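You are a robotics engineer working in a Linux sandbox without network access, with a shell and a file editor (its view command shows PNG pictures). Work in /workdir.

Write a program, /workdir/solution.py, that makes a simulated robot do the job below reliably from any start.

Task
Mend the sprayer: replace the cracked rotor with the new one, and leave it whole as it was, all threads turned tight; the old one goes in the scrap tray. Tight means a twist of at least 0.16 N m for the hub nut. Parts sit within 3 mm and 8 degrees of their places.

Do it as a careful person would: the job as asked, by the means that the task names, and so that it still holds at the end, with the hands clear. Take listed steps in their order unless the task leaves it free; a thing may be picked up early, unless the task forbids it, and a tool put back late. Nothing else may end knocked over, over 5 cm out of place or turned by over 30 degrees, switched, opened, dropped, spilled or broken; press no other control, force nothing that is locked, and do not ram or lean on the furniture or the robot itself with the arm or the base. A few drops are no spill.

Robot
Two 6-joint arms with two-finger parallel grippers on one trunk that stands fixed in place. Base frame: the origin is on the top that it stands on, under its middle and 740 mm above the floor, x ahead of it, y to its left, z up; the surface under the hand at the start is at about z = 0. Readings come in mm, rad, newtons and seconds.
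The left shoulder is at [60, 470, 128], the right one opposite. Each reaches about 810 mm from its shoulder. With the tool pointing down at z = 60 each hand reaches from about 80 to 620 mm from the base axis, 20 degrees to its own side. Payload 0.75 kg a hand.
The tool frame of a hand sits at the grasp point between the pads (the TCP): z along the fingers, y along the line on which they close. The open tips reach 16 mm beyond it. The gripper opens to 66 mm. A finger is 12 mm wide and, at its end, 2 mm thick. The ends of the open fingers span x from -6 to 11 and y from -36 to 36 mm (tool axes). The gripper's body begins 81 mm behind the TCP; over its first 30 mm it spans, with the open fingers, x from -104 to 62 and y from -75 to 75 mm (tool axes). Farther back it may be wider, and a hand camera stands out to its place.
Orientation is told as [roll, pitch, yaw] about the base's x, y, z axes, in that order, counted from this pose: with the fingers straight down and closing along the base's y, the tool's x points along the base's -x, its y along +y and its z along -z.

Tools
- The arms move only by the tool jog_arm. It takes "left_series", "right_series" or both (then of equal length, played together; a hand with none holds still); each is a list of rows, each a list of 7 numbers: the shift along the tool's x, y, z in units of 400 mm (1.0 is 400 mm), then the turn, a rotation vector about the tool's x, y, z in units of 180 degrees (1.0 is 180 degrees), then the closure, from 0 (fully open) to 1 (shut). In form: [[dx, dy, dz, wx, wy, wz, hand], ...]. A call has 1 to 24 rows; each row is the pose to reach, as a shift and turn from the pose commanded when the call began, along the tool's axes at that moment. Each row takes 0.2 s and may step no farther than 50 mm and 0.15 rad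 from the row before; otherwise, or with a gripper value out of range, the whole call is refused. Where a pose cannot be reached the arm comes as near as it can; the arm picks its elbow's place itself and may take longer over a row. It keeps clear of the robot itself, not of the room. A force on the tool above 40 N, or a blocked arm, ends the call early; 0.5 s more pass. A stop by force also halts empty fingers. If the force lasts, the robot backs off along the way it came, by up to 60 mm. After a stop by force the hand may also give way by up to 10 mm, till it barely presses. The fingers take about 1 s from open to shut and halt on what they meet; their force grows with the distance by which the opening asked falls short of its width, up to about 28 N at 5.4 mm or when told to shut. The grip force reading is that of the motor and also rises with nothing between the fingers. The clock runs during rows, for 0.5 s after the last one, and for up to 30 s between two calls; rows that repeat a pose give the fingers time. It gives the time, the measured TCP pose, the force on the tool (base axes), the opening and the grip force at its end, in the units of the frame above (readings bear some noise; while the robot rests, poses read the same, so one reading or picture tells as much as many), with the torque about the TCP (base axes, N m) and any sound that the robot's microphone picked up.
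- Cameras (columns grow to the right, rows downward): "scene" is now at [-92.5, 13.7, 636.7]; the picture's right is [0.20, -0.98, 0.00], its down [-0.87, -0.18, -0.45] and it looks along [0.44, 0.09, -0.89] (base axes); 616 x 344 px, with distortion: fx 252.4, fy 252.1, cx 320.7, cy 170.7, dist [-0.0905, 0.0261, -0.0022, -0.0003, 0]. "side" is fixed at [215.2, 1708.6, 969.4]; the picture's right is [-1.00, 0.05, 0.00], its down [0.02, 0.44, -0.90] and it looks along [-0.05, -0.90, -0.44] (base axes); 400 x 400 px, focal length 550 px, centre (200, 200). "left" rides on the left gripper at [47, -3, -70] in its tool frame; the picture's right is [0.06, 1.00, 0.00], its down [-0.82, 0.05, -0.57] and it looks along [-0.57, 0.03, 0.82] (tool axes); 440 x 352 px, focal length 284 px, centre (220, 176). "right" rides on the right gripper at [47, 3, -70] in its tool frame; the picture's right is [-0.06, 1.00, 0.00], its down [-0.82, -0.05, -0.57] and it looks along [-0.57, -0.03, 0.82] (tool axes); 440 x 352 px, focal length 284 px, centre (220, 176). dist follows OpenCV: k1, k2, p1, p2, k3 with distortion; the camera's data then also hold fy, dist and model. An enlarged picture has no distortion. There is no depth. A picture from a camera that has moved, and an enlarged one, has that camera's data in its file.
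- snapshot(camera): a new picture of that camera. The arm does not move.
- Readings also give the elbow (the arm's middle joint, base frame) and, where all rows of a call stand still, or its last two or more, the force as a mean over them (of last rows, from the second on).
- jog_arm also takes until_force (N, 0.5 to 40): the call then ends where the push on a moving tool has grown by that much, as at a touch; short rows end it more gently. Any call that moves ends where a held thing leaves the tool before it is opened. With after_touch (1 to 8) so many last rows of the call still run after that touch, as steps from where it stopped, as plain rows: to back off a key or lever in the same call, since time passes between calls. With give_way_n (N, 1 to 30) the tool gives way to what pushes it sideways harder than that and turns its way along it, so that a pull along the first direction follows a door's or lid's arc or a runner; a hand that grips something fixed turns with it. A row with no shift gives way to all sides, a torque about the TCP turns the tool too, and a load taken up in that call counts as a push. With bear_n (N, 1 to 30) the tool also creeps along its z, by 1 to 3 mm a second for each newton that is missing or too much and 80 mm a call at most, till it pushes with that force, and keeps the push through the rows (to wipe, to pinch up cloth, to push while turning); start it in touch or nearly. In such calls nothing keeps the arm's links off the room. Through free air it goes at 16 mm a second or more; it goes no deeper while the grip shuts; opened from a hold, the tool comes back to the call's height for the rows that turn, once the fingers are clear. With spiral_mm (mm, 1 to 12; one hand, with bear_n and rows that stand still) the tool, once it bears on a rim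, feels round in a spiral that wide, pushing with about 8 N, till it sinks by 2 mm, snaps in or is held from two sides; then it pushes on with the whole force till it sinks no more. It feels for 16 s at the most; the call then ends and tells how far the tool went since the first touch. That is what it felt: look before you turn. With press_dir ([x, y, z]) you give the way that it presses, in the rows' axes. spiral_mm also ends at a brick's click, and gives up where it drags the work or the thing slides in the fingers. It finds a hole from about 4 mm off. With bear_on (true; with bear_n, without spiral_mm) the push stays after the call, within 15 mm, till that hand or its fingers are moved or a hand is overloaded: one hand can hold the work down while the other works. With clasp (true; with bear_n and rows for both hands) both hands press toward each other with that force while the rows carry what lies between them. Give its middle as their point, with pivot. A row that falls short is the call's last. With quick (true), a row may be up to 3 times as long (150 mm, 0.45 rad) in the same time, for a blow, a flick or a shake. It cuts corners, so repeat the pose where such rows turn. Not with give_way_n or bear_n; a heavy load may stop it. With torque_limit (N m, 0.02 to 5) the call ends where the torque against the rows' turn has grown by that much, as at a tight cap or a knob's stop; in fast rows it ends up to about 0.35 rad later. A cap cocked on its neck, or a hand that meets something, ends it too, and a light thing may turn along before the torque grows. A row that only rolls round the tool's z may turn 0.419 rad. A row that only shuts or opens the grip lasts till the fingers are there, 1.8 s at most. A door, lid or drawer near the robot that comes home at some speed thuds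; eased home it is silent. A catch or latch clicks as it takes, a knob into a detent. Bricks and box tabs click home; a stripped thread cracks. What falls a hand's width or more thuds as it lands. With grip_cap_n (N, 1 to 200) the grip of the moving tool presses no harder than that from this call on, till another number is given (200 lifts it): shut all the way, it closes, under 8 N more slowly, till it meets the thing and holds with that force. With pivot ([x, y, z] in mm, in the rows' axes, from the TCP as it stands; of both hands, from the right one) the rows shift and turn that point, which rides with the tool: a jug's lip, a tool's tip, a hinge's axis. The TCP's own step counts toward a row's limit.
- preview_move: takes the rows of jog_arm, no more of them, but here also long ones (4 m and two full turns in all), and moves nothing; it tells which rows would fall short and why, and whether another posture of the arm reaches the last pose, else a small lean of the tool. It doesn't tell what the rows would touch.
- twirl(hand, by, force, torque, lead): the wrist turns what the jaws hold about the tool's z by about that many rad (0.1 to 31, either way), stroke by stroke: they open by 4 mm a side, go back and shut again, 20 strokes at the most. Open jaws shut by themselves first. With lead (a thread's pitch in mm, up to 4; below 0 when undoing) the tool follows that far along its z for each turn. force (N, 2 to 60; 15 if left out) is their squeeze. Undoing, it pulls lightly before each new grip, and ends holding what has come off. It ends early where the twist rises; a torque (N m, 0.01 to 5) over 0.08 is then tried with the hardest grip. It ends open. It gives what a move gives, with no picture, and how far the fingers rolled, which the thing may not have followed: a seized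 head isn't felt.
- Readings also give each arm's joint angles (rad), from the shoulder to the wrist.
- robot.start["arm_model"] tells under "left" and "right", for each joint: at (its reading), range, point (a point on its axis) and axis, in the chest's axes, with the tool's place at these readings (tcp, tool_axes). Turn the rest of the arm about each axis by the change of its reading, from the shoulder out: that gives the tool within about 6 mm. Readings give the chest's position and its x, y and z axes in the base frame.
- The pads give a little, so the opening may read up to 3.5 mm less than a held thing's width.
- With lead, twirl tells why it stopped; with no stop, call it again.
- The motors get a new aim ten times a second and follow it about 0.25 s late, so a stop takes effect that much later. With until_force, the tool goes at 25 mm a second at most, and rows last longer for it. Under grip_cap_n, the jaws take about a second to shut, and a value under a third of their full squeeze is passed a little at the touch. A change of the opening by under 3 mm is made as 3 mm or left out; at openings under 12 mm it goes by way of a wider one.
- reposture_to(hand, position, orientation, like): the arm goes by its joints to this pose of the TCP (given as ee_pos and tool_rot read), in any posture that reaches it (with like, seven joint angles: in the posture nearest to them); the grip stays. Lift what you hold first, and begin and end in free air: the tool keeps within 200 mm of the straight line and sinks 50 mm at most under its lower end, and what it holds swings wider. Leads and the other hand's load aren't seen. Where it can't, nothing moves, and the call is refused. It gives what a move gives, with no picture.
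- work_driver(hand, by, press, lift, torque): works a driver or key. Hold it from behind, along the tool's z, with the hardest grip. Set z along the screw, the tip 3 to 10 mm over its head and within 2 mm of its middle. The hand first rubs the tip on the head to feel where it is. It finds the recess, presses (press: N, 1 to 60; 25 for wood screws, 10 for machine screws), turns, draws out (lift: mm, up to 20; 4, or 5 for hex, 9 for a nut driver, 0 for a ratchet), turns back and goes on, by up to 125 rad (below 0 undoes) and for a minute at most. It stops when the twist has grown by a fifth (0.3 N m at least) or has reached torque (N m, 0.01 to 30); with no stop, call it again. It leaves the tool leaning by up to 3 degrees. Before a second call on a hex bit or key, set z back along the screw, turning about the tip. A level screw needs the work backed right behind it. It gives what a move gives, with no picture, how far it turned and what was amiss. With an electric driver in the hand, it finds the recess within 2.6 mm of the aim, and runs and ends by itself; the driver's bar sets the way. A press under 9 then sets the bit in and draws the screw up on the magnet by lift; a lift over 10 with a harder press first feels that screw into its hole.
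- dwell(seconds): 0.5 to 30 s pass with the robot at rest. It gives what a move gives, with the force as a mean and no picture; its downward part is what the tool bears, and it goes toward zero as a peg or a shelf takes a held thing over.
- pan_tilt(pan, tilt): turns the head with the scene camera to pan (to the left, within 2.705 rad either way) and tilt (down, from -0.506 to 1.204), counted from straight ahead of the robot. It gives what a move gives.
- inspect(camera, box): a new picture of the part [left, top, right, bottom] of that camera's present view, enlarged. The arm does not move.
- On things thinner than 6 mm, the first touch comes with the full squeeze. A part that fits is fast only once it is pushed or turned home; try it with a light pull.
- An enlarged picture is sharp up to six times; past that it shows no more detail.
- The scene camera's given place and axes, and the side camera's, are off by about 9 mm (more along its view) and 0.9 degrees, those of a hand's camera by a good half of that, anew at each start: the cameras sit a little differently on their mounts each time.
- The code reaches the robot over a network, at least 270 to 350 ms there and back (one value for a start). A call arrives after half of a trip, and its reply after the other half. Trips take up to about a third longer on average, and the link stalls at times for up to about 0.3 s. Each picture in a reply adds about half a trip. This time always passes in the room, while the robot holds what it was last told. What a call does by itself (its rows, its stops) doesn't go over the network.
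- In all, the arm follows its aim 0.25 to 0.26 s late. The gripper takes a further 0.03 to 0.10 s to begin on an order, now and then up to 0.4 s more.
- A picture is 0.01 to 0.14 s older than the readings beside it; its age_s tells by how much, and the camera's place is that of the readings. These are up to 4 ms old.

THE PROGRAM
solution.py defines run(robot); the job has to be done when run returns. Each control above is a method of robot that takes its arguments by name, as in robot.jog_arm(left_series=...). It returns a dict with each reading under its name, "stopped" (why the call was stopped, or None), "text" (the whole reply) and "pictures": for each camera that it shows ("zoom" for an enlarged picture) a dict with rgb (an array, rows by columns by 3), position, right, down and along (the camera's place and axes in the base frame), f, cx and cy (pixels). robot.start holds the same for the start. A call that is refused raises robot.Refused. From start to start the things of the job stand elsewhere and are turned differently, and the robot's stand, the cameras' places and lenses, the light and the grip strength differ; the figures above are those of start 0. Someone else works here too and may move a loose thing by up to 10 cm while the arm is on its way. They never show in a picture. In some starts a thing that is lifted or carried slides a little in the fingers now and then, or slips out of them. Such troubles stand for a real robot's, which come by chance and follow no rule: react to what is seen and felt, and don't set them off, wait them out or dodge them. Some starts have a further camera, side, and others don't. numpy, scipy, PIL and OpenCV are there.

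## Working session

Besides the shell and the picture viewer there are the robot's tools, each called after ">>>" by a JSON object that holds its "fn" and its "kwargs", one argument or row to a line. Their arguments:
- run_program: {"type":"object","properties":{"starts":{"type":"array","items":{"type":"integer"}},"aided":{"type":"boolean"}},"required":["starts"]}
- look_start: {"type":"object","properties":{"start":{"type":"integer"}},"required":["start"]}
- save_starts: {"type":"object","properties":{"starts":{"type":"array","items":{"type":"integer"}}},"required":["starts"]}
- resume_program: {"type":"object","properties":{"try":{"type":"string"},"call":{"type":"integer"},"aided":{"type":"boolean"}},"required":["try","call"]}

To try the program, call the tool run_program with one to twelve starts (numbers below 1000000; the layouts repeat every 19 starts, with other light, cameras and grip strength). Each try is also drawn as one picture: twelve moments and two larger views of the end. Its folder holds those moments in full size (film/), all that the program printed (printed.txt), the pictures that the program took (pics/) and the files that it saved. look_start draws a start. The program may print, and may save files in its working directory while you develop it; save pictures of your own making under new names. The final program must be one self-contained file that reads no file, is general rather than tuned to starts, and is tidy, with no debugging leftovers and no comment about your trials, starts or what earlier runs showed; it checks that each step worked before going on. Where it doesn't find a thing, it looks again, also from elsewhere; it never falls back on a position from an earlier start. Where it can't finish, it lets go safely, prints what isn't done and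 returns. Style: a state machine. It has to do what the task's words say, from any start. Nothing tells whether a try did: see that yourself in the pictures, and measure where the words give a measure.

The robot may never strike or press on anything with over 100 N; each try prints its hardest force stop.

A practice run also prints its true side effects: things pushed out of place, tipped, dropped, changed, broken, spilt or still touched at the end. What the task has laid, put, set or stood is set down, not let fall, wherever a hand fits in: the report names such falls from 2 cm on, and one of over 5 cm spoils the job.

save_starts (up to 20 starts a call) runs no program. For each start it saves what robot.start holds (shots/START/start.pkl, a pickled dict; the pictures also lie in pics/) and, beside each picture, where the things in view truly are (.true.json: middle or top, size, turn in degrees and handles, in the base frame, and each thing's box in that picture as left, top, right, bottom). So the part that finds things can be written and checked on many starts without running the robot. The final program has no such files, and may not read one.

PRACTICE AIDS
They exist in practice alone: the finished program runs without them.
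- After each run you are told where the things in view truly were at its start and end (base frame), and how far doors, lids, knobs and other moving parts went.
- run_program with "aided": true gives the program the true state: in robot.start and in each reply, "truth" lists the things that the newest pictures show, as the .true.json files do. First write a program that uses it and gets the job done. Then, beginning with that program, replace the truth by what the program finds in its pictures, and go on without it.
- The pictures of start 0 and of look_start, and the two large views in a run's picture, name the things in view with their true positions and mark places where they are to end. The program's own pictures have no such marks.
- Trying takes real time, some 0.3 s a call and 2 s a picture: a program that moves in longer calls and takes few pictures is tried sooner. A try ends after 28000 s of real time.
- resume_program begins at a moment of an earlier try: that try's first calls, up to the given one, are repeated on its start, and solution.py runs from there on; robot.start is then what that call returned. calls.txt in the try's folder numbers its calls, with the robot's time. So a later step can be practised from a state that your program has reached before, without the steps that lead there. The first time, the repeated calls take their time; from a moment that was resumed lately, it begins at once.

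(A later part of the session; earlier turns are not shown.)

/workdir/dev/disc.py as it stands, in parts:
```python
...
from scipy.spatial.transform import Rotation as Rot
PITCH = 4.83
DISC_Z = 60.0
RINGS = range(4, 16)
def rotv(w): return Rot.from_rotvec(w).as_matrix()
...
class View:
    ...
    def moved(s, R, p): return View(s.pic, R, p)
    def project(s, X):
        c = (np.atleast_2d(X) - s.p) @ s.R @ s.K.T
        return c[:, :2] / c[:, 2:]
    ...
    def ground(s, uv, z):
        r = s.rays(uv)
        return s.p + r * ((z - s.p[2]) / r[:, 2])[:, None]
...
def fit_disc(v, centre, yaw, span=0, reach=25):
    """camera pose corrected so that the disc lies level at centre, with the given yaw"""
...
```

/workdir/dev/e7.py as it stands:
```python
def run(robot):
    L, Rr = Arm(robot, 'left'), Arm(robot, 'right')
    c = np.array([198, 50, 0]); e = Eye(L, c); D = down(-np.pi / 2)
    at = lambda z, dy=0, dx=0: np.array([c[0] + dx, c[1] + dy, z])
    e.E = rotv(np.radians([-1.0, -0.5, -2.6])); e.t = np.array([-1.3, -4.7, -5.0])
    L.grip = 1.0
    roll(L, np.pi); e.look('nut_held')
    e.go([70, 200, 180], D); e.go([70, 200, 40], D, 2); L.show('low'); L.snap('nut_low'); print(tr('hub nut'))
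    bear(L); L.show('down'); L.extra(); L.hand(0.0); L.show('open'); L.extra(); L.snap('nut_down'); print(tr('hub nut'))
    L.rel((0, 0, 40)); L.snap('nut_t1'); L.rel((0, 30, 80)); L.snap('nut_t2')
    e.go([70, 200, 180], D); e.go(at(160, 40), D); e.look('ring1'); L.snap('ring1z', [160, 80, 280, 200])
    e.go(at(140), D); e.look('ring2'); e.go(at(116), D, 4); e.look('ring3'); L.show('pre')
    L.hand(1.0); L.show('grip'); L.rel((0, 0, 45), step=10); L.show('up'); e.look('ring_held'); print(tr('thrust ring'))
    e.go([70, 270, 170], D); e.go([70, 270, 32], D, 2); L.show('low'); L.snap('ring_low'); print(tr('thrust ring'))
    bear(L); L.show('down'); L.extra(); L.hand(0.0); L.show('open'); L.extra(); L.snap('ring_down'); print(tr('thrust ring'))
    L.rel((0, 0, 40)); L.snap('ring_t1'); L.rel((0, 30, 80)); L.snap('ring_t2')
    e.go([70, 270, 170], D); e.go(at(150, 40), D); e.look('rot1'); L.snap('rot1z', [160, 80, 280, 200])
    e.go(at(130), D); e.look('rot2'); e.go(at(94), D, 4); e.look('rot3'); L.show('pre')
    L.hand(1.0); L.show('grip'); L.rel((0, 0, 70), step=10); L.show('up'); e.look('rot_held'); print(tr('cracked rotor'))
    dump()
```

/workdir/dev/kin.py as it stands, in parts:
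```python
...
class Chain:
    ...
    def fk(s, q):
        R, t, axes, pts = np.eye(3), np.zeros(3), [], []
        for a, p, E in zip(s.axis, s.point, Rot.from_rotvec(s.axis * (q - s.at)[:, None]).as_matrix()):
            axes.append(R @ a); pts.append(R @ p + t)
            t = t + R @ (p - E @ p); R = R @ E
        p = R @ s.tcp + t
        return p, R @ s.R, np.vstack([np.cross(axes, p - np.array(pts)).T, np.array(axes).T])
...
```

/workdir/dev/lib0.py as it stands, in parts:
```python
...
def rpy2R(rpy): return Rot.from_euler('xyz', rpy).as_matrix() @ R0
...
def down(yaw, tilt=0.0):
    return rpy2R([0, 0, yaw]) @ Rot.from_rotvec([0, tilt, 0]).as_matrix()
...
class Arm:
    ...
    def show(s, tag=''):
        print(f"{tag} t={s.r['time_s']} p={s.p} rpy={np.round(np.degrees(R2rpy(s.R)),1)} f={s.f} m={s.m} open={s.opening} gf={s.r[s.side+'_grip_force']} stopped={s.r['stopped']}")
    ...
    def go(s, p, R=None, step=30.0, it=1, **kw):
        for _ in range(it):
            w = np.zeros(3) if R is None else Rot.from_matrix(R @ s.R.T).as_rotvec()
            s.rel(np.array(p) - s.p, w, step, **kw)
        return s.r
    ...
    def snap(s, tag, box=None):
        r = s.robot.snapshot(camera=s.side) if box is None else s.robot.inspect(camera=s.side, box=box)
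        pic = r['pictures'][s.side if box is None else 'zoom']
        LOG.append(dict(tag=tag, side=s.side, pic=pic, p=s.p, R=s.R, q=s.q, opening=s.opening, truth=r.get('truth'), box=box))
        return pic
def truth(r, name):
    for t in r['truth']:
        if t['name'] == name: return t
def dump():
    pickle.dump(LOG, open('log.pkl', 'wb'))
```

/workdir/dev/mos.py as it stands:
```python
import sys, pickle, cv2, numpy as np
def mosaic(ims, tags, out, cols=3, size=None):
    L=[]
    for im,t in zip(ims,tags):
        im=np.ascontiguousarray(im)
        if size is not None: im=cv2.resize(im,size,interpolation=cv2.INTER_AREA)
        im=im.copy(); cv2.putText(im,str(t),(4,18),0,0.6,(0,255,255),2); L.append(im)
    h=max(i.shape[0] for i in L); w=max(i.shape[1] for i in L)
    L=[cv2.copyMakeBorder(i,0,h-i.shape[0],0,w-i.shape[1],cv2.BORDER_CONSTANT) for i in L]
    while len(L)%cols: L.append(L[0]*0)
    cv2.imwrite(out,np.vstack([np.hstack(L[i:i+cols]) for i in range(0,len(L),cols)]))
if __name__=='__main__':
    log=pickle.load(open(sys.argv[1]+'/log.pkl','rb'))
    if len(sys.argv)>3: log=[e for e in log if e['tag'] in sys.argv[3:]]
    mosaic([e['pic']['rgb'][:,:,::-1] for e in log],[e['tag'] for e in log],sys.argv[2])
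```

View /workdir/v/a.png

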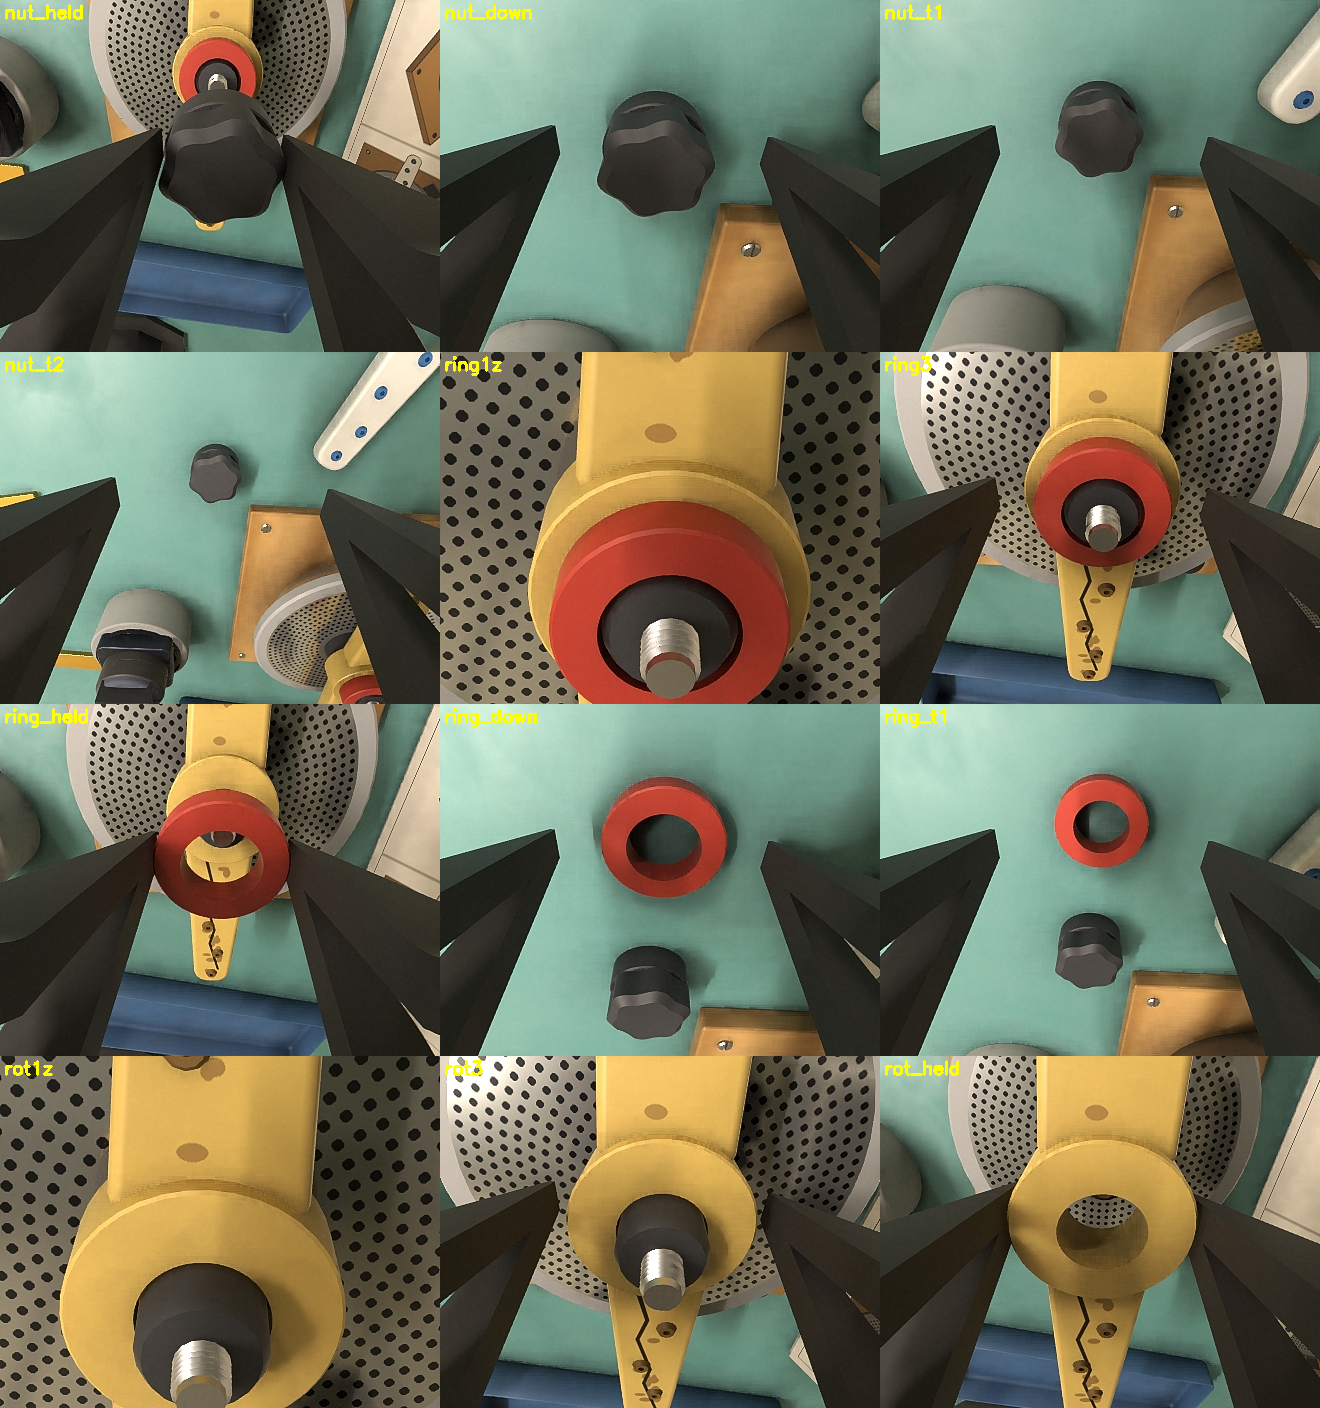

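```bash
cd /workdir; cat > dev/d6.py <<'EOF'
import sys; sys.path.insert(0,'dev')
from disc import *
import pickle
np.set_printoptions(suppress=True,linewidth=200)
log={e['tag']:e for e in pickle.load(open('runs/009_start0/log.pkl','rb'))}
def view(t):
    e=log[t]; b=log[t.rstrip('z')]
    return View(e['pic'],*b['fit'])
def edges(v,z,r,f,angs,span=1.5,sign=0):
    out=[]
    s=np.arange(-span,span+.01,0.05)
    for a in np.radians(angs):
        X=np.c_[198+(r+s)*np.cos(a),50+(r+s)*np.sin(a),np.full(len(s),z)]
        uv=v.project(X).astype(np.float32)
        if (uv<2).any() or (uv[:,0]>437).any() or (uv[:,1]>349).any(): continue
        p=cv2.remap(f,uv[None,:,0],uv[None,:,1],cv2.INTER_CUBIC)[0]
        g=np.linalg.norm(np.gradient(cv2.GaussianBlur(p,(1,0),sigmaX=0.1,sigmaY=2),axis=0),axis=1)
        i=g[3:-3].argmax()+3; out.append(uv[i])
    return np.array(out)
def fit(name,tags,z,r,angs,span=1.5):
    for it in range(2):
        obs=[]
        for t in tags:
            v=view(t); uv=edges(v,z,r,cv2.GaussianBlur(v.rgb.astype(np.float32),(0,0),0.7),angs,span)
            if len(uv): obs.append((v,uv))
        res=lambda x: np.concatenate([np.linalg.norm(v.ground(uv,x[0])[:,:2]-[198+x[2],50+x[3]],axis=1)-x[1] for v,uv in obs]+[[0.3*x[2],3*x[3]]])
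        o=least_squares(res,[z,r,0,0],loss='cauchy',f_scale=0.1); z,r=o.x[:2]; span=0.8
    print(name,o.x.round(2),'med',np.median(np.abs(o.fun)).round(3),len(o.fun))
A=np.arange(0,360,3.)
R=['ring1','ring1z','ring2','ring3','nut_held']; H=['rot1','rot1z','rot2','rot3']
fit('ring top outer',R,108,20.5,np.arange(200,340,2.))
fit('ring bottom',R,97.5,21,np.arange(50,130,2.))
fit('ring hole',R,108,12.5,A)
fit('hub top',H,97,25.7,A)
fit('hub hole',H,97,12.5,np.arange(0,180,3.))
fit('stud top',R+H,122,4,A,1.0)
fit('rim',R+H+['ring_held','rot_held'],60,77.5,A,2)
EOF
python3 dev/d6.py
```

```text
ring top outer [107.53  21.22  -0.01  -0.  ] med 0.099 304
ring bottom [97.4  21.14  0.02 -0.01] med 0.051 202
ring hole [107.97  12.76  -0.01  -0.15] med 0.061 602
hub top [96.39 26.3  -0.05 -0.02] med 0.091 454
hub hole [96.8  12.82  0.01 -0.22] med 0.045 242
stud top [121.58   4.05  -0.06   0.57] med 0.151 976
rim [59.97 75.74 -0.02 -0.04] med 0.124 789
```

```bash
cd /workdir; sed -i 's/^PITCH = 4.83/PITCH = 4.80/; s/^DISC_Z = 60.0/DISC_Z = 60.5/' dev/disc.py; cat > dev/d7.py <<'EOF'
import sys; sys.path.insert(0,'dev')
from disc import *
from lib0 import rpy2R
import pickle
np.set_printoptions(suppress=True,linewidth=200)
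def toolview(pic,p,R):
    v=View(pic); return v.moved(R.T@v.R,R.T@(v.p-p))
def segs(g,h):
    w,a,c,d,th=g; out=[]
    for s in (-1,1):
        A=np.array([w,s*h,16]); B=np.array([-w,s*h,16]); C=np.array([w,s*(h+th),16])
        out+= [(A,B,s),(B,B+[-a*40,0,-40],s),(C+[c*25,s*d*25,-25],C,s)]
    return out
def measure(v,g,h,span):
    gray=cv2.GaussianBlur(np.log(v.rgb.astype(np.float32).mean(2)+25),(0,0),0.6); obs=[]
    for k,(P,Q,s) in enumerate(segs(g,h)):
        p,q=v.project([P,Q]); t=(q-p)/np.linalg.norm(q-p); n=np.array([t[1],-t[0]])*(-s)
        off=np.arange(-span,span+.01,0.1)
        for f in np.linspace(0.15,0.85,12):
            uv=(p+f*(q-p)+off[:,None]*n).astype(np.float32)
            pr=cv2.remap(gray,uv[None,:,0],uv[None,:,1],cv2.INTER_CUBIC,borderMode=cv2.BORDER_REPLICATE)[0]
            gr=pr[10:]-pr[:-10]; i=gr.argmax()
            if gr[i]>0.1: obs.append((k,uv[i+5]))
    return obs
def resid(v,g,h,obs):
    S=segs(g,h); r=[]
    for k,uv in obs:
        p,q=v.project(S[k][:2]); t=(q-p)/np.linalg.norm(q-p); r.append((uv-p)@[t[1],-t[0]])
    return np.array(r)
E=[e for e in pickle.load(open('runs/003_start0/log.pkl','rb')) if e['tag'] in ('a','half','n1','n2','c')]
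E+=[e for e in pickle.load(open('runs/009_start0/log.pkl','rb')) if e['tag'] in ('nut_t1','ring_t1','nut_low','ring_low')]
V=[toolview(e['pic'],e['p'],e['R']) for e in E]; V=[v.moved(V[5].R,np.array([47.,-3,-70])) for v in V]
H=[e['opening']/2 for e in E]
x=np.array([0,0,0,0,0,0,5.5,0.1,0.1,0.3,1.2])
mv=lambda v,x: v.moved(rotv(x[3:6]/100)@v.R,v.p+x[:3])
for span in (14,10,6,3,2):
    O=[measure(mv(v,x),x[6:],h,span) for v,h in zip(V,H)]
    o=least_squares(lambda x: np.concatenate([resid(mv(v,x),x[6:],h,ob) for v,h,ob in zip(V,H,O)]+[x[3:6]*0.5,[x[10]-1.2]]),x,loss='cauchy',f_scale=span/5); x=o.x
    print(x.round(3),np.median(np.abs(o.fun)),len(o.fun))
g=x[6:]
ims=[]
for v,h in list(zip(V,H))[:6]:
    im=v.rgb[:,:,::-1].copy()
    for P,Q,s in segs(g,h):
        p,q=(mv(v,x).project([P,Q])*16).astype(int); cv2.line(im,tuple(p),tuple(q),(0,0,255),1,cv2.LINE_AA,4)
    ims.append(im)
from mos import mosaic
mosaic(ims[:3],range(3),'v/a.png')
for side in ('left','right'):
  X=[]
  for s in range(19):
    st=pickle.load(open(f'shots/{s}/start.pkl','rb'))
    v=toolview(st['pictures'][side],np.array(st[side+'_ee_pos']),rpy2R(st[side+'_tool_rot'])); y=np.zeros(6); h=st[side+'_opening']/2
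    for span in (25,16,10,5,2):
        ob=measure(mv(v,y),g,h,span)
        o=least_squares(lambda y: np.r_[resid(mv(v,y),g,h,ob),y[3:]*0.5,y[:3]*0.02],y,loss='cauchy',f_scale=span/5); y=o.x
    X.append(np.r_[y,np.median(np.abs(o.fun)),len(ob)])
  X=np.array(X); print(side); print(X.round(1)[:10]); print(X.mean(0).round(2),X.std(0).round(2))
EOF
python3 dev/d7.py
```

```text
[-3.412  0.549  6.509  0.918  0.359  0.511  5.191  0.158  0.189  0.478  0.922] 0.24024641939389457 634
[-3.299  0.724  6.523  1.02   0.277  0.678  5.06   0.165  0.211  0.418  1.475] 0.22588816929101305 628
[-3.215  0.633  6.566  0.949  0.116  0.619  5.059  0.167  0.208  0.428  1.389] 0.1854181487350987 623
[-3.094  0.592  6.632  0.916 -0.067  0.592  5.039  0.168  0.211  0.424  1.384] 0.18530665618639658 586
[-3.122  0.566  6.595  0.896 -0.01   0.577  5.033  0.169  0.211  0.423  1.419] 0.17929248310057777 567
left
[[-3.6  0.8  6.6  0.7  0.1  0.6  0.1 70. ]
 [-3.8 -0.9 -1.   0.5  0.4  1.1  0.1 66. ]
 [ 2.1 -1.6 -0.1  1.5  1.7  0.8  0.1 72. ]
 [ 2.   0.1 -1.7  0.2  0.7 -0.3  0.2 71. ]
 [-1.3  1.8 -4.4  0.2 -0.   0.5  0.1 72. ]
 [ 0.7 -5.1 -3.2 -4.3 -2.9 -7.3  0.3 60. ]
 [ 4.  -1.4 -6.5 -1.6 -0.  -0.4  0.3 70. ]
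 [-1.7  0.8  8.5  1.6  0.4  0.6  0.1 72. ]
 [-2.8 -1.1 -6.7  0.8  0.3 -0.1  0.2 67. ]
 [ 1.  -0.8  0.4  0.6  0.8  1.9  0.2 71. ]]
[-1.18  0.43  0.28  0.01  0.19 -0.05  0.17 70.26] [3.3  2.02 4.45 1.27 1.3  1.79 0.05 2.94]
right
[[ -0.7   0.5  -2.5  -0.5   0.4   0.    0.1  72. ]
 [ -5.1  -1.7  -8.    0.4   0.3  -0.2   0.2  69. ]
 [ -5.4  -4.7  -3.7  -0.   -0.1   0.    0.1  19. ]
 [ -1.2  21.5  12.7   0.2  -9.9  23.2   0.3  35. ]
 [ -2.4  -2.6  -4.7  -0.9   0.8   0.1   0.2  72. ]
 [  0.5   1.4  -6.8  -0.3   1.1   0.7   0.3  68. ]
 [  4.3  -0.1   0.1   0.7   0.3   1.1   0.2  68. ]
 [  3.4   1.5  -5.9   0.    1.9  -0.3   0.1  72. ]
 [  2.5  -6.3 -23.3   0.6   3.1  -8.3   0.2  44. ]
 [ -1.8   1.3  -0.6  -0.3   1.1   3.7   0.1  57. ]]
[-1.73 -0.06 -2.66  0.13  0.59  0.92  0.19 62.95] [ 3.4   5.58  7.19  1.1   3.1   5.67  0.12 14.35]
```

View /workdir/v/a.png

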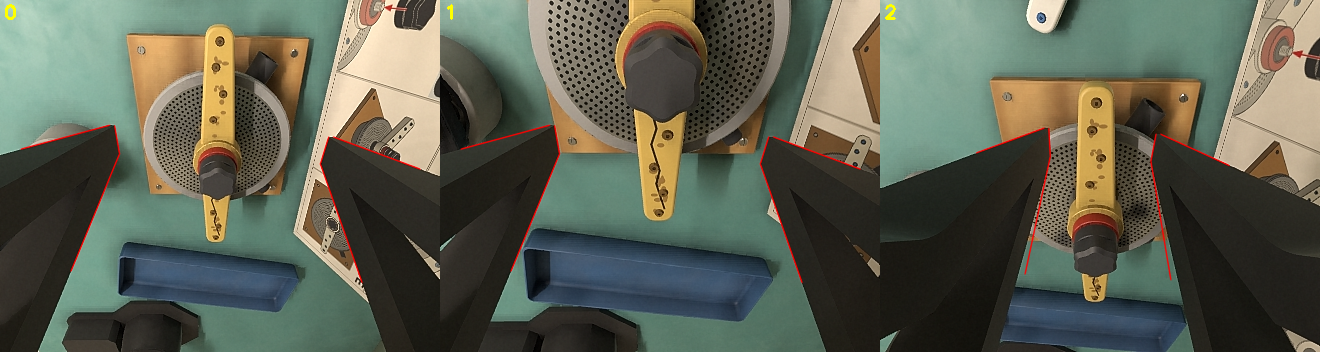

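```bash
cd /workdir; cat > dev/e8.py <<'EOF'
def zoom_on(A, tag, X, half):
    pic = A.snap(tag)
    v = View(pic); u = v.project(np.array(X, float))[0]; d = np.linalg.norm(np.array(X) - v.p)
    h = min(176, half / d * 284); w = h * 1.25
    u = np.clip(u, [w, h], [440 - w, 352 - h])
    A.snap(tag + 'z', [int(u[0] - w), int(u[1] - h), int(u[0] + w), int(u[1] + h)])
def run(robot):
    L, Rr = Arm(robot, 'left'), Arm(robot, 'right')
    c = np.array(truth(robot.start, 'hub nut')['centre']); D = down(-np.pi / 2)
    X = [c[0], c[1], 60]
    at = lambda z, dy=0, dx=0: np.array([c[0] + dx, c[1] + dy, z])
    Rr.go([230, -380, 320], down(np.pi / 2))
    L.go([260, 180, 330], D); zoom_on(L, 's', X, 100)
    L.go([250, 330, 280], down(-np.pi / 2, 0.45)); L.snap('map')
    L.go(at(210, 60), D); L.snap('a')
    L.go(at(170), D); L.snap('b')
    L.go(at(170), down(0)); L.snap('c')
    L.go(at(170), down(np.pi / 2)); L.snap('d')
    L.go(at(170), D); L.go(at(190, 100), down(-np.pi / 2, -0.3)); L.snap('e')
    for tag, p in (('f', [70, 250, 160]), ('g', [330, 340, 160]), ('h', [230, 320, 130])):
        L.go([p[0], p[1], 190], down(np.arctan2(c[1] - p[1], c[0] - p[0])))
        L.go(p); zoom_on(L, tag, X, 100)
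    L.go([250, 350, 300], D)
    Rr.go([260, -260, 300], down(np.pi / 2, 0.3)); Rr.snap('rmap')
    Rr.go([c[0] - 30, -130, 220], down(np.pi / 2, -0.2)); zoom_on(Rr, 'ra', X, 100)
    Rr.go(at(175, -25), down(np.pi / 2, -0.5)); Rr.snap('rb'); Rr.show()
    dump(); pickle.dump({k: v for k, v in robot.start.items() if k != 'pictures'}, open('start.pkl', 'wb'))
EOF
cat dev/lib0.py dev/disc.py dev/e8.py > solution.py
```

```text
(no output)
```

>>> {"fn": "run_program", "kwargs": {
  "starts": [2,5,7,8,12,17],
  "aided": true
}}

```text
start 2: the program ran to its end; ended at 51 s after 37 calls; force stops 0; side effects: none; picture: runs/010_start2/film.png
truly, at the start (base frame, mm): new rotor middle [131.0, 286.0, 11.0], turned -11.0 degrees; thrust ring middle [198.0, 50.0, 103.0], turned -90.0 degrees; hub nut middle [198.0, 50.0, 123.0], turned -90.0 degrees; cracked rotor middle [198.0, 50.0, 86.0], turned -90.0 degrees; scrap tray middle [189.0, -195.0, 18.0], turned -15.0 degrees; leaflet middle [495.0, -53.0, 133.0], turned -88.0 degrees
truly, at the end (base frame, mm): new rotor middle [131.0, 286.0, 11.0], turned -11.0 degrees; thrust ring middle [198.0, 50.0, 103.0], turned -90.0 degrees; hub nut middle [198.0, 50.0, 123.0], turned -90.0 degrees; cracked rotor middle [198.0, 50.0, 86.0], turned -90.0 degrees; scrap tray middle [189.0, -195.0, 18.0], turned -15.0 degrees; leaflet middle [495.0, -53.0, 133.0], turned -88.0 degrees; long chime bar middle [-92.0, -90.0, 3.0], turned -95.0 degrees; short chime bar middle [-152.0, 130.0, 3.0], turned -79.0 degrees
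 t=50.8 p=[198.2  21.  176.7] rpy=[  0.  -28.5  89.7] f=[-1.7 -4.5 -0.3] m=[-0.14 -0.02  0.01] open=66.1 gf=0.1 stopped=None

start 5: the program ran to its end; ended at 51 s after 37 calls; force stops 0; side effects: none; picture: runs/010_start5/film.png
truly, at the start (base frame, mm): new rotor middle [225.0, 367.0, 11.0], turned 66.0 degrees; thrust ring middle [298.0, 50.0, 103.0], turned -90.0 degrees; hub nut middle [298.0, 50.0, 123.0], turned -90.0 degrees; cracked rotor middle [298.0, 50.0, 86.0], turned -90.0 degrees; wash scrap tray top [318.0, -241.0, 4.0], turned 14.0 degrees; scrap tray middle [318.0, -241.0, 18.0], turned 14.0 degrees; leaflet middle [599.0, 161.0, 133.0], turned -94.0 degrees; long chime bar middle [8.0, -90.0, 3.0], turned -95.0 degrees
truly, at the end (base frame, mm): new rotor middle [225.0, 367.0, 11.0], turned 66.0 degrees; thrust ring middle [298.0, 50.0, 103.0], turned -90.0 degrees; hub nut middle [298.0, 50.0, 123.0], turned -90.0 degrees; cracked rotor middle [298.0, 50.0, 86.0], turned -90.0 degrees; wash scrap tray top [318.0, -241.0, 4.0], turned 14.0 degrees; scrap tray middle [318.0, -241.0, 18.0], turned 14.0 degrees; leaflet middle [599.0, 161.0, 133.0], turned -94.0 degrees; long chime bar middle [8.0, -90.0, 3.0], turned -95.0 degrees; short chime bar middle [-52.0, 130.0, 3.0], turned -79.0 degrees
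 t=50.9 p=[298.4  20.6 165. ] rpy=[  0.8 -27.4  89.4] f=[-3.8 -4.  -1. ] m=[-0.15  0.03  0.02] open=66.0 gf=0.0 stopped=None

start 7: the program ran to its end; ended at 53 s after 37 calls; force stops 0; side effects: none; picture: runs/010_start7/film.png
truly, at the start (base frame, mm): new rotor middle [180.0, 338.0, 11.0], turned -174.0 degrees; thrust ring middle [248.0, 50.0, 103.0], turned -90.0 degrees; hub nut middle [248.0, 50.0, 123.0], turned -90.0 degrees; cracked rotor middle [248.0, 50.0, 86.0], turned -90.0 degrees; wash scrap tray top [187.0, -236.0, 4.0], turned -5.0 degrees; leaflet middle [563.0, 66.0, 133.0], turned -88.0 degrees; scrap tray middle [187.0, -236.0, 18.0], turned -5.0 degrees; long chime bar middle [-42.0, -90.0, 3.0], turned -95.0 degrees
truly, at the end (base frame, mm): new rotor middle [180.0, 338.0, 11.0], turned -174.0 degrees; thrust ring middle [248.0, 50.0, 103.0], turned -90.0 degrees; hub nut middle [248.0, 50.0, 123.0], turned -90.0 degrees; cracked rotor middle [248.0, 50.0, 86.0], turned -90.0 degrees; scrap tray middle [187.0, -236.0, 18.0], turned -5.0 degrees; leaflet middle [563.0, 66.0, 133.0], turned -88.0 degrees; long chime bar middle [-42.0, -90.0, 3.0], turned -95.0 degrees; short chime bar middle [-102.0, 130.0, 3.0], turned -79.0 degrees
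 t=52.3 p=[246.4  21.  168. ] rpy=[  0.4 -27.6  89.7] f=[-1.9 -3.2 -2. ] m=[-0.11  0.02  0.04] open=65.9 gf=0.1 stopped=None

start 8: the program ran to its end; ended at 52 s after 37 calls; force stops 0; side effects: none; picture: runs/010_start8/film.png
truly, at the start (base frame, mm): new rotor middle [253.0, 338.0, 11.0], turned -107.0 degrees; thrust ring middle [398.0, 50.0, 103.0], turned -90.0 degrees; hub nut middle [398.0, 50.0, 123.0], turned -90.0 degrees; cracked rotor middle [398.0, 50.0, 86.0], turned -90.0 degrees; wash scrap tray top [511.0, -235.0, 4.0], turned 1.0 degrees; long chime bar middle [108.0, -90.0, 3.0], turned -95.0 degrees; short chime bar middle [48.0, 130.0, 3.0], turned -79.0 degrees; scrap tray middle [511.0, -235.0, 18.0], turned 1.0 degrees; leaflet middle [658.0, 121.0, 133.0], turned -88.0 degrees
truly, at the end (base frame, mm): new rotor middle [253.0, 338.0, 11.0], turned -107.0 degrees; thrust ring middle [398.0, 50.0, 103.0], turned -90.0 degrees; hub nut middle [398.0, 50.0, 123.0], turned -90.0 degrees; cracked rotor middle [398.0, 50.0, 86.0], turned -90.0 degrees; wash scrap tray top [511.0, -235.0, 4.0], turned 1.0 degrees; leaflet middle [658.0, 121.0, 133.0], turned -88.0 degrees; scrap tray middle [511.0, -235.0, 18.0], turned 1.0 degrees; long chime bar middle [108.0, -90.0, 3.0], turned -95.0 degrees; short chime bar middle [48.0, 130.0, 3.0], turned -79.0 degrees
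 t=51.4 p=[401.   22.8 178.8] rpy=[ -0.3 -28.7  90.4] f=[-4.4 -5.2 -0.9] m=[-0.14  0.02  0.04] open=65.9 gf=0.0 stopped=None

start 12: the program ran to its end; ended at 52 s after 37 calls; force stops 0; side effects: none; picture: runs/010_start12/film.png
truly, at the start (base frame, mm): new rotor middle [237.0, 333.0, 11.0], turned -157.0 degrees; hub nut middle [148.0, 50.0, 123.0], turned -90.0 degrees; cracked rotor middle [148.0, 50.0, 86.0], turned -90.0 degrees; wash scrap tray top [126.0, -237.0, 4.0], turned 10.0 degrees; leaflet middle [436.0, -37.0, 133.0], turned -88.0 degrees; scrap tray middle [126.0, -237.0, 18.0], turned 10.0 degrees
truly, at the end (base frame, mm): new rotor middle [237.0, 333.0, 11.0], turned -157.0 degrees; thrust ring middle [148.0, 50.0, 103.0], turned -90.0 degrees; hub nut middle [148.0, 50.0, 123.0], turned -90.0 degrees; cracked rotor middle [148.0, 50.0, 86.0], turned -90.0 degrees; wash scrap tray top [126.0, -237.0, 4.0], turned 10.0 degrees; leaflet middle [436.0, -37.0, 133.0], turned -88.0 degrees; scrap tray middle [126.0, -237.0, 18.0], turned 10.0 degrees; long chime bar middle [-142.0, -90.0, 3.0], turned -95.0 degrees; short chime bar middle [-202.0, 130.0, 3.0], turned -79.0 degrees
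 t=51.9 p=[145.6  19.7 174.2] rpy=[  0.3 -28.2  90. ] f=[-1.8 -4.5 -1.2] m=[-0.11 -0.04 -0.01] open=65.9 gf=0.1 stopped=None

start 17: the program ran to its end; ended at 54 s after 37 calls; force stops 0; side effects: none; picture: runs/010_start17/film.png
truly, at the start (base frame, mm): new rotor middle [403.0, 285.0, 11.0], turned 160.0 degrees; thrust ring middle [398.0, 50.0, 103.0], turned -90.0 degrees; hub nut middle [398.0, 50.0, 123.0], turned -90.0 degrees; cracked rotor middle [398.0, 50.0, 86.0], turned -90.0 degrees; wash scrap tray top [360.0, -307.0, 4.0], turned 10.0 degrees; long chime bar middle [108.0, -90.0, 3.0], turned -95.0 degrees; scrap tray middle [360.0, -307.0, 18.0], turned 10.0 degrees; short chime bar middle [48.0, 130.0, 3.0], turned -79.0 degrees
truly, at the end (base frame, mm): new rotor middle [403.0, 285.0, 11.0], turned 160.0 degrees; thrust ring middle [398.0, 50.0, 103.0], turned -90.0 degrees; hub nut middle [398.0, 50.0, 123.0], turned -90.0 degrees; cracked rotor middle [398.0, 50.0, 86.0], turned -90.0 degrees; wash scrap tray top [360.0, -307.0, 4.0], turned 10.0 degrees; leaflet middle [703.0, -12.0, 133.0], turned -91.0 degrees; long chime bar middle [108.0, -90.0, 3.0], turned -95.0 degrees; scrap tray middle [360.0, -307.0, 18.0], turned 10.0 degrees; short chime bar middle [48.0, 130.0, 3.0], turned -79.0 degrees
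 t=53.6 p=[399.9  25.7 175.9] rpy=[ -0.3 -28.6  90.3] f=[-5.  -6.3 -1.6] m=[-0.11  0.02  0.04] open=66.0 gf=0.1 stopped=None
```

```bash
cd /workdir; python3 - <<'EOF'
import sys; sys.path.insert(0,'dev')
import pickle
from mos import mosaic
ims=[];tags=[]
for s in (2,5,7,8,12,17):
    log={e['tag']:e for e in pickle.load(open(f'runs/010_start{s}/log.pkl','rb'))}
    for t in ('s','map','rmap','rb'):
        ims.append(log[t]['pic']['rgb'][:,:,::-1]); tags.append(f'{s}{t}')
mosaic(ims,tags,'v/a.png',4,(330,264))
EOF
cat > dev/d8.py <<'EOF'
import sys; sys.path.insert(0,'dev')
from disc import *
import pickle
np.set_printoptions(suppress=True,linewidth=200)
out={}
for s in (2,5,7,8,12,17):
    log={e['tag']:e for e in pickle.load(open(f'runs/010_start{s}/log.pkl','rb'))}
    c=[t for t in log['a']['truth'] if t['name']=='hub nut'][0]['centre']
    for k in ('sz','a','b','c','d','e','fz','gz','hz','raz','rb'):
        e=log[k]; v=View(e['pic'])
        b=fit_disc(v,c,-np.pi/2,span=3,reach=50)
        if b is None: print(s,k,None); continue
        w=b[3]; E=w.R@v.R.T
        tcp=w.p+E@(e['p']-v.p)
        print(s,k,int(b[0]),b[1],np.degrees(Rot.from_matrix(E).as_rotvec()).round(1),(tcp-e['p']).round(1))
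        if b[0]>0.7*b[1]: out[s,k]=(w.R,w.p)
pickle.dump(out,open('v/fits.pkl','wb'))
EOF
python3 dev/d8.py
```

```text
2 sz 353 355 [ 0.9 -1.3  0.9] [-4.7  3.  -1.6]
2 a 413 418 [ 0.7 -1.4  0.6] [-5.1  3.8 -3. ]
2 b 329 330 [ 0.8 -1.4  0.6] [-5.3  3.7 -3.9]
2 c 219 220 [ 0.4 -0.7  0.6] [-7.6 -6.4 -4.2]
2 d 353 354 [-0.3 -1.1  0.6] [ 2.6 -8.4 -4.1]
2 e 335 338 [-0.3 -1.1  0.6] [ 3.9 -7.2 -4. ]
2 fz 348 348 [ 0.5 -1.1  0.5] [-8.4  1.5 -3.2]
2 gz 241 241 [ 1.  -1.3  0.5] [-0.8  8.4 -1.2]
2 hz 190 191 [ 0.9 -1.3  0.5] [-3.1  7.5 -1.5]
2 raz 403 404 [ 1.8 -2.1 -1. ] [ 2.1 13.3 -3.4]
2 rb 102 102 [ 1.6 -1.7 -1.2] [ 1.8 13.8  0.1]
5 sz 439 439 [1.1 2.4 3.1] [ 5.3 13.3  8.6]
5 a 428 430 [1.2 2.4 3.4] [ 5.3 12.3  8.6]
5 b 367 370 [1.3 2.4 3.5] [ 6.  11.8  8.8]
5 c 257 258 [1.1 3.  3.5] [-0.8 10.3  8.9]
5 d 304 306 [0.5 2.8 3.5] [0.9 3.4 9. ]
5 e 409 411 [0.7 3.5 3. ] [ 5.  11.5  5.8]
5 fz 324 324 [2.  2.1 3.7] [ 2.3 14.8  8.3]
5 gz 417 418 [-0.   2.5  3.7] [3.9 7.9 6.5]
5 hz 239 239 [0.6 2.6 3.8] [ 2.4 10.   6.9]
5 raz 419 419 [ 2.  -1.7 -0.4] [-3.9 -0.4  9.4]
5 rb 189 189 [ 1.9 -1.4 -0.8] [-4.3 -1.4  8.6]
7 sz 444 446 [0.8 0.  0.1] [-1.7  2.6 -7.2]
7 a 421 424 [ 0.9 -0.1 -0.1] [-1.5  2.8 -8.1]
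7 b 320 322 [ 0.8 -0.1 -0.2] [-1.7  2.1 -8.9]
7 c 191 193 [ 0.  -0.4 -0.2] [-2.2 -1.5 -9.2]
7 d 332 333 [ 0.4 -1.2 -0.2] [ 1.4 -2.2 -9.1]
7 e 305 307 [ 0.6 -1.2 -0.2] [ 2.2 -1.4 -9.1]
7 fz 336 336 [ 0.1 -0.3 -0.3] [-2.5  1.4 -8.3]
7 gz 297 298 [ 1.   0.3 -0.3] [-0.3  5.1 -7.4]
7 hz 170 170 [ 0.9  0.2 -0.4] [-0.8  4.5 -7.4]
7 raz 411 412 [0.6 1.7 0.7] [-8.1 -8.3  7.2]
7 rb 226 226 [0.4 1.3 0.1] [-4.4 -9.6  5.9]
8 sz 337 337 [-1.6  2.  -0.1] [-3.7  2.9  8.9]
8 a 401 402 [-1.9  1.9  0.4] [-1.8  3.   8.8]
8 b 319 319 [-1.7  2.   0.3] [-1.2  3.   8.8]
8 c 234 234 [-2.   1.6  0.3] [-1.2 -0.2  8.6]
8 d 316 318 [-1.5  1.4  0.3] [ 1.7 -0.5  9. ]
8 e 251 253 [-1.3  1.7  0.3] [2.7 0.5 8.9]
8 fz 235 235 [-0.5  2.2  1.2] [-8.   3.8  8. ]
8 gz 123 381 [ -3.9  -2.7 115.8] [-161.6 -467.1   -4.2]
8 hz 202 202 [-2.1  1.6  1.4] [-4.9  1.1  7.8]
8 raz 419 420 [-4.  -3.6  6.5] [-1.4  1.9 -9.4]
8 rb 203 205 [-3.7 -5.4  6. ] [ -5.6   8.1 -12.4]
12 sz 339 340 [ 0.4 -0.2  0.9] [4.6 8.3 4.1]
12 a 424 426 [ 0.1 -0.5  0.4] [5.1 7.  5.1]
12 b 348 351 [ 0.1 -0.5  0.4] [4.2 6.4 5.1]
12 c 206 209 [ 0.1 -0.8  0.4] [-1.3  3.4  5.2]
12 d 339 343 [ 0.5 -0.7  0.4] [ 1.7 -2.1  5. ]
12 e 334 337 [ 0.5 -0.6  0.4] [ 2.3 -2.2  4.7]
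12 fz 392 393 [-0.2 -0.6  0.2] [4.  7.5 3.5]
12 gz 205 205 [0.9 0.2 0.3] [4.  6.3 2.3]
12 hz 194 195 [ 0.7 -0.   0.2] [4.5 7.7 2.4]
12 raz 396 396 [ 2.  -1.3  1. ] [-4.9  7.9 -5.7]
12 rb 143 144 [ 1.9 -1.8  0.7] [-5.   9.4 -3.3]
17 sz 277 278 [ 2.4 -1.5  2.1] [ 5.3 -1.7 -3.6]
17 a 413 414 [ 2.8 -1.2  1.6] [ 3.2 -3.3 -3.6]
17 b 320 321 [ 2.7 -1.4  1.8] [ 2.9 -4.  -4. ]
17 c 151 151 [ 3.  -1.9  1.9] [ 8.6  0.8 -4.1]
17 d 254 258 [ 3.6 -1.7  1.7] [ 3.9  6.4 -3.5]
17 e 404 406 [ 3.  -0.1  0.4] [ 1.3 -4.  -5.9]
17 fz 372 376 [ 1.1 -3.2  0.4] [15.  -0.8 -3.1]
17 gz 278 279 [ 3.1 -0.1  0.3] [ 3.3 -0.1 -3.7]
17 hz None
17 raz 407 410 [1.2 1.9 0.9] [ 5.2 -9.6 11.3]
17 rb 189 191 [0.9 1.5 0.9] [  8.3 -12.7   9.9]
```

View /workdir/v/a.png

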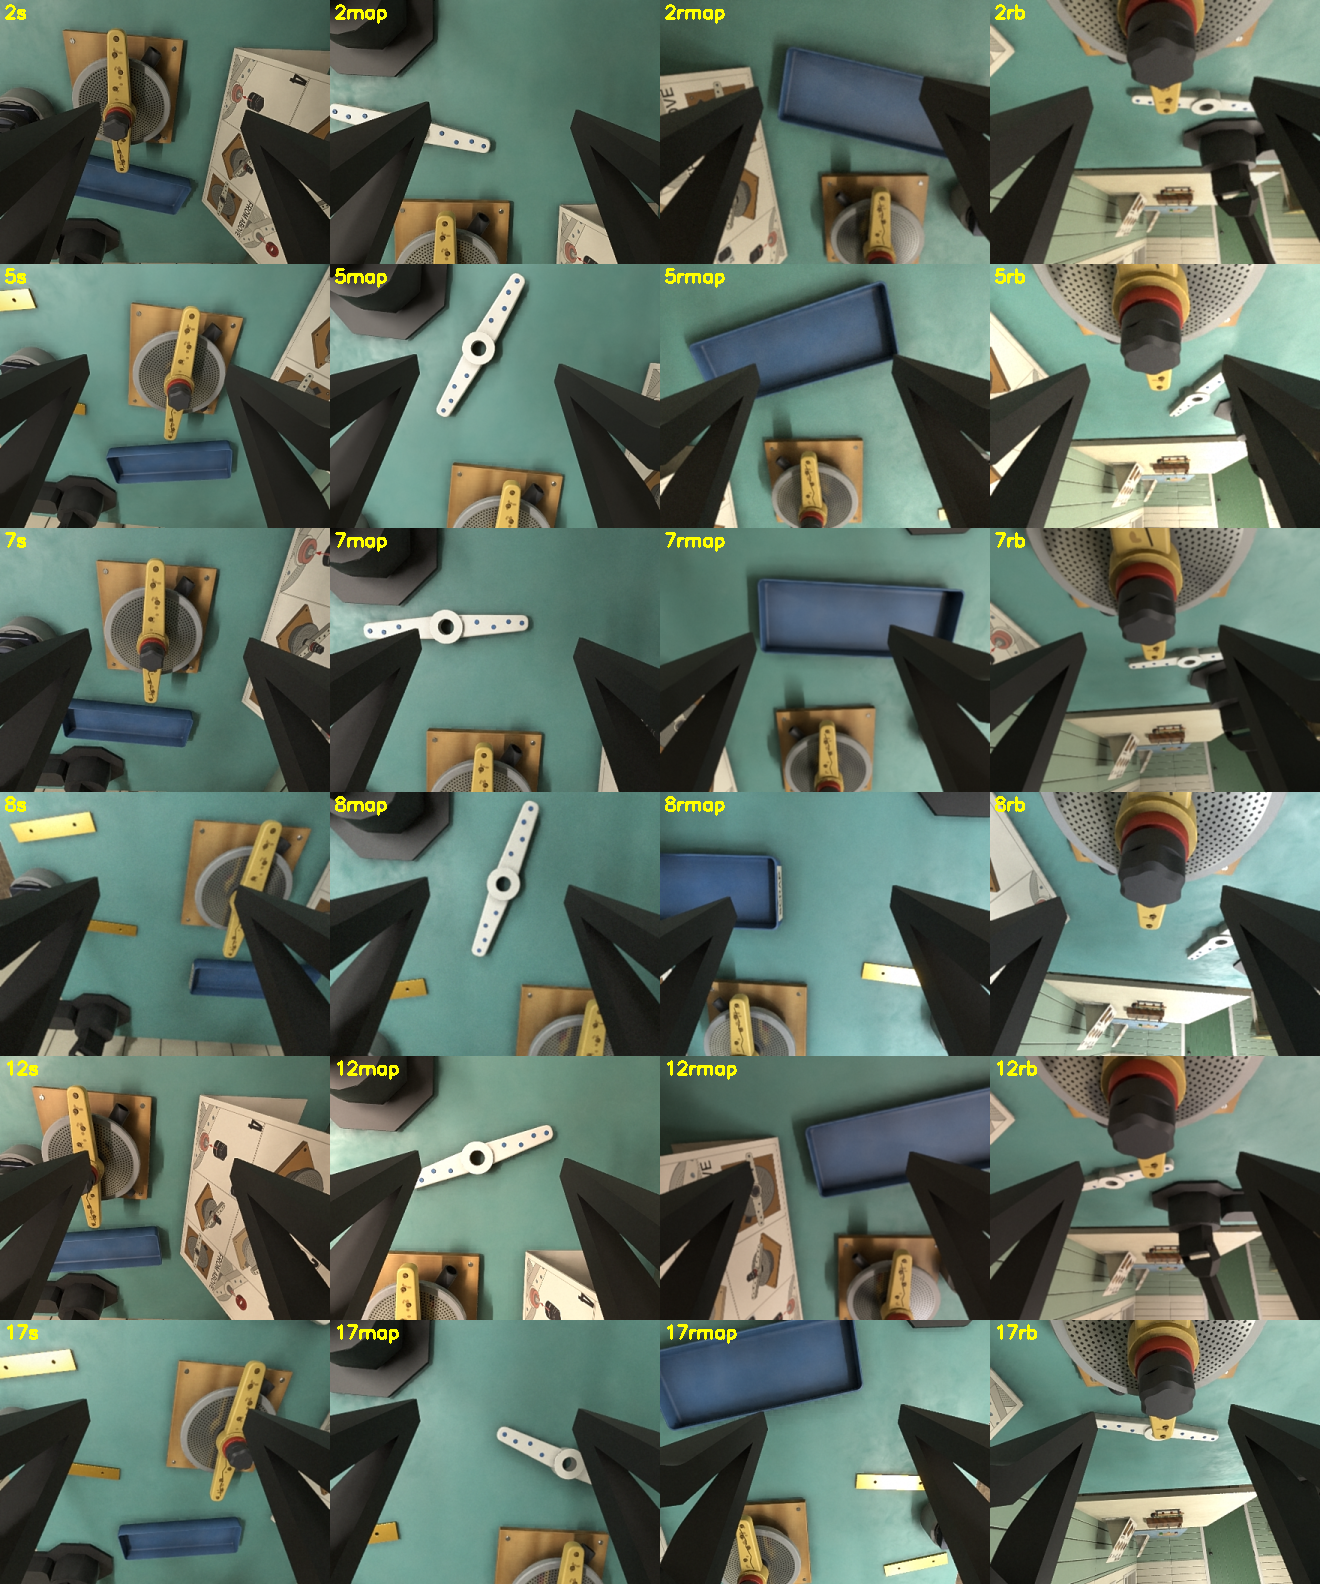

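```bash
cd /workdir; cat > dev/d9.py <<'EOF'
import sys; sys.path.insert(0,'dev')
from disc import *
from kin import Chain
import pickle
np.set_printoptions(suppress=True,linewidth=200)
F=pickle.load(open('v/fits.pkl','rb'))
for s in (2,5,7,8,12,17):
    log={e['tag']:e for e in pickle.load(open(f'runs/010_start{s}/log.pkl','rb'))}
    ch=Chain(pickle.load(open(f'runs/010_start{s}/start.pkl','rb')),'left')
    tags=[k for k in ('sz','a','b','c','d','e','fz','gz','hz') if (s,k) in F]
    def res(x,tags):
        out=[]
        for k in tags:
            e=log[k]; v=View(e['pic']); q=e['q'][ch.use]
            p0,R0,_=ch.fk(q); p1,R1,_=ch.fk(q+x[:6]/100); E=R1@R0.T
            Rc=R1@rotv(x[9:12]/100)@R0.T@v.R; pc=p1+E@(v.p-p0)+R1@x[6:9]+x[12:15]
            Rt,pt=F[s,k]
            out.append(np.r_[pc-pt,np.degrees(Rot.from_matrix(Rc@Rt.T).as_rotvec())*4])
        return np.array(out)
    sig=np.r_[[3]*6,3,3,4.5,.6,.6,.6,6,6,6]
    for use in (tags,['sz','a','b','c','d'],['sz','a','b']):
        o=least_squares(lambda x:np.r_[res(x,use).ravel()/0.7,x/sig],np.zeros(15))
        r=res(o.x,[t for t in tags if t in('fz','gz','hz','e')])
        print(s,len(use),o.x.round(1),'| max pos',np.abs(r[:,:3]).max(0).round(1),'deg',(np.abs(r[:,3:]).max(0)/4).round(1))
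EOF
python3 dev/d9.py
```

```text
2 9 [ 0.6  1.   0.3 -2.1 -1.7  1.9  5.8 -4.3 -1.3 -0.5  0.8 -0.  -3.9  0.4  0.5] | max pos [0.6 0.7 1.4] deg [0.3 0.1 0.1]
2 5 [ 0.1  1.3 -0.1 -2.2 -1.5  1.2  5.4 -4.2 -0.6 -0.3  0.8  0.  -6.4 -0.   1.3] | max pos [1.4 2.  2.1] deg [0.4 0.2 0.2]
2 3 [ 0.4  0.8  0.3 -2.1 -0.7  1.4  0.8 -1.7 -0.4 -0.6  0.2 -0.  -7.   3.   0.8] | max pos [6.2 8.5 1.6] deg [0.7 0.6 0.2]
5 9 [-0.8 -0.4 -0.2  3.   4.   5.   4.2  2.5 -3.9 -0.2  0.7 -0.3  9.4  2.5  2.5] | max pos [0.5 0.5 1.1] deg [0.3 0.1 0.1]
5 5 [-0.8 -0.1 -1.1  3.2  4.7  5.2  3.8  2.5 -1.8 -0.3  0.7 -0.3  9.4  3.1  3.3] | max pos [0.9 1.5 1.7] deg [0.4 0.1 0.2]
5 3 [-0.7 -0.2 -0.9  2.2  4.7  5.1  1.1  2.3 -1.9  0.3  0.1 -0.3  9.   5.1  3.4] | max pos [3.3 0.9 1.9] deg [0.1 0.6 0.1]
7 9 [ 0.5  0.7 -0.2 -1.4 -0.   0.3  2.3 -1.1  1.8  0.9  0.3 -0.  -0.9  1.1 -4.3] | max pos [0.4 0.6 1. ] deg [0.1 0.  0. ]
7 5 [-0.1  1.3 -1.2 -1.4  0.4 -0.3  2.  -0.9  2.5  0.9  0.4  0.  -4.   1.1 -3.8] | max pos [1.  2.4 2.5] deg [0.1 0.  0. ]
7 3 [-0.1  1.1 -1.  -0.9  1.1 -0.2  0.4 -0.7  2.5  0.1  0.   0.  -2.9  1.7 -4. ] | max pos [1.6 3.2 2.4] deg [0.5 0.9 0.1]
8 8 [-1.1 -0.2  1.   4.2 -1.1  0.2  2.3 -1.2 -4.3  0.5 -0.3  0.   1.4  3.3  6. ] | max pos [1.3 0.4 0.3] deg [0.1 0.2 0.1]
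8 5 [-1.3 -0.1 -1.4  4.2  1.1  0.   2.  -1.2 -1.5  0.5 -0.2  0.   1.3  1.8  2.6] | max pos [2.  3.9 0.8] deg [0.1 0.2 0.1]
8 3 [-1.4 -0.1 -1.2  4.4  1.2  0.   0.7  0.  -1.6  0.3 -0.2 -0.   0.2  3.   2.8] | max pos [3.2 2.8 0.7] deg [0.2 0.3 0.2]
12 9 [ 0.2 -0.8  0.6 -1.2  0.5  0.9  4.9  1.6 -1.1  0.3 -0.3 -0.1  2.5 -0.4  2.1] | max pos [0.2 0.6 1.4] deg [0.3 0.2 0.1]
12 5 [ 0.7 -0.  -1.3 -1.1  1.6  1.5  4.6  1.5 -0.1  0.2 -0.3 -0.1  4.2  2.3  0.8] | max pos [3.7 1.4 2.4] deg [0.4 0.2 0.1]
12 3 [ 0.5  0.  -1.  -1.3  1.   1.3  1.2  1.  -0.4  0.4 -0.1 -0.1  3.6  5.7  1.4] | max pos [1.4 6.8 2.4] deg [0.2 0.3 0.1]
17 8 [ 1.8  0.2  0.6 -5.5  1.8  3.6 -4.3 -0.6  3.5  0.2 -0.6 -0.1  5.  -3.1  1.7] | max pos [0.8 0.6 0.3] deg [0.1 0.1 0.1]
17 5 [ 1.8  0.1  0.1 -5.5  2.4  3.6 -4.5 -0.6  1.2  0.3 -0.7 -0.1  5.4 -3.4 -2.2] | max pos [1.2 1.  0.2] deg [0.1 0.1 0.1]
17 3 [ 1.8  0.   0.4 -4.7  1.7  3.8 -1.3  1.1  1.   0.   0.2 -0.2  4.4 -5.2 -1.8] | max pos [3.  0.7 0.6] deg [0.1 0.7 0.3]
```

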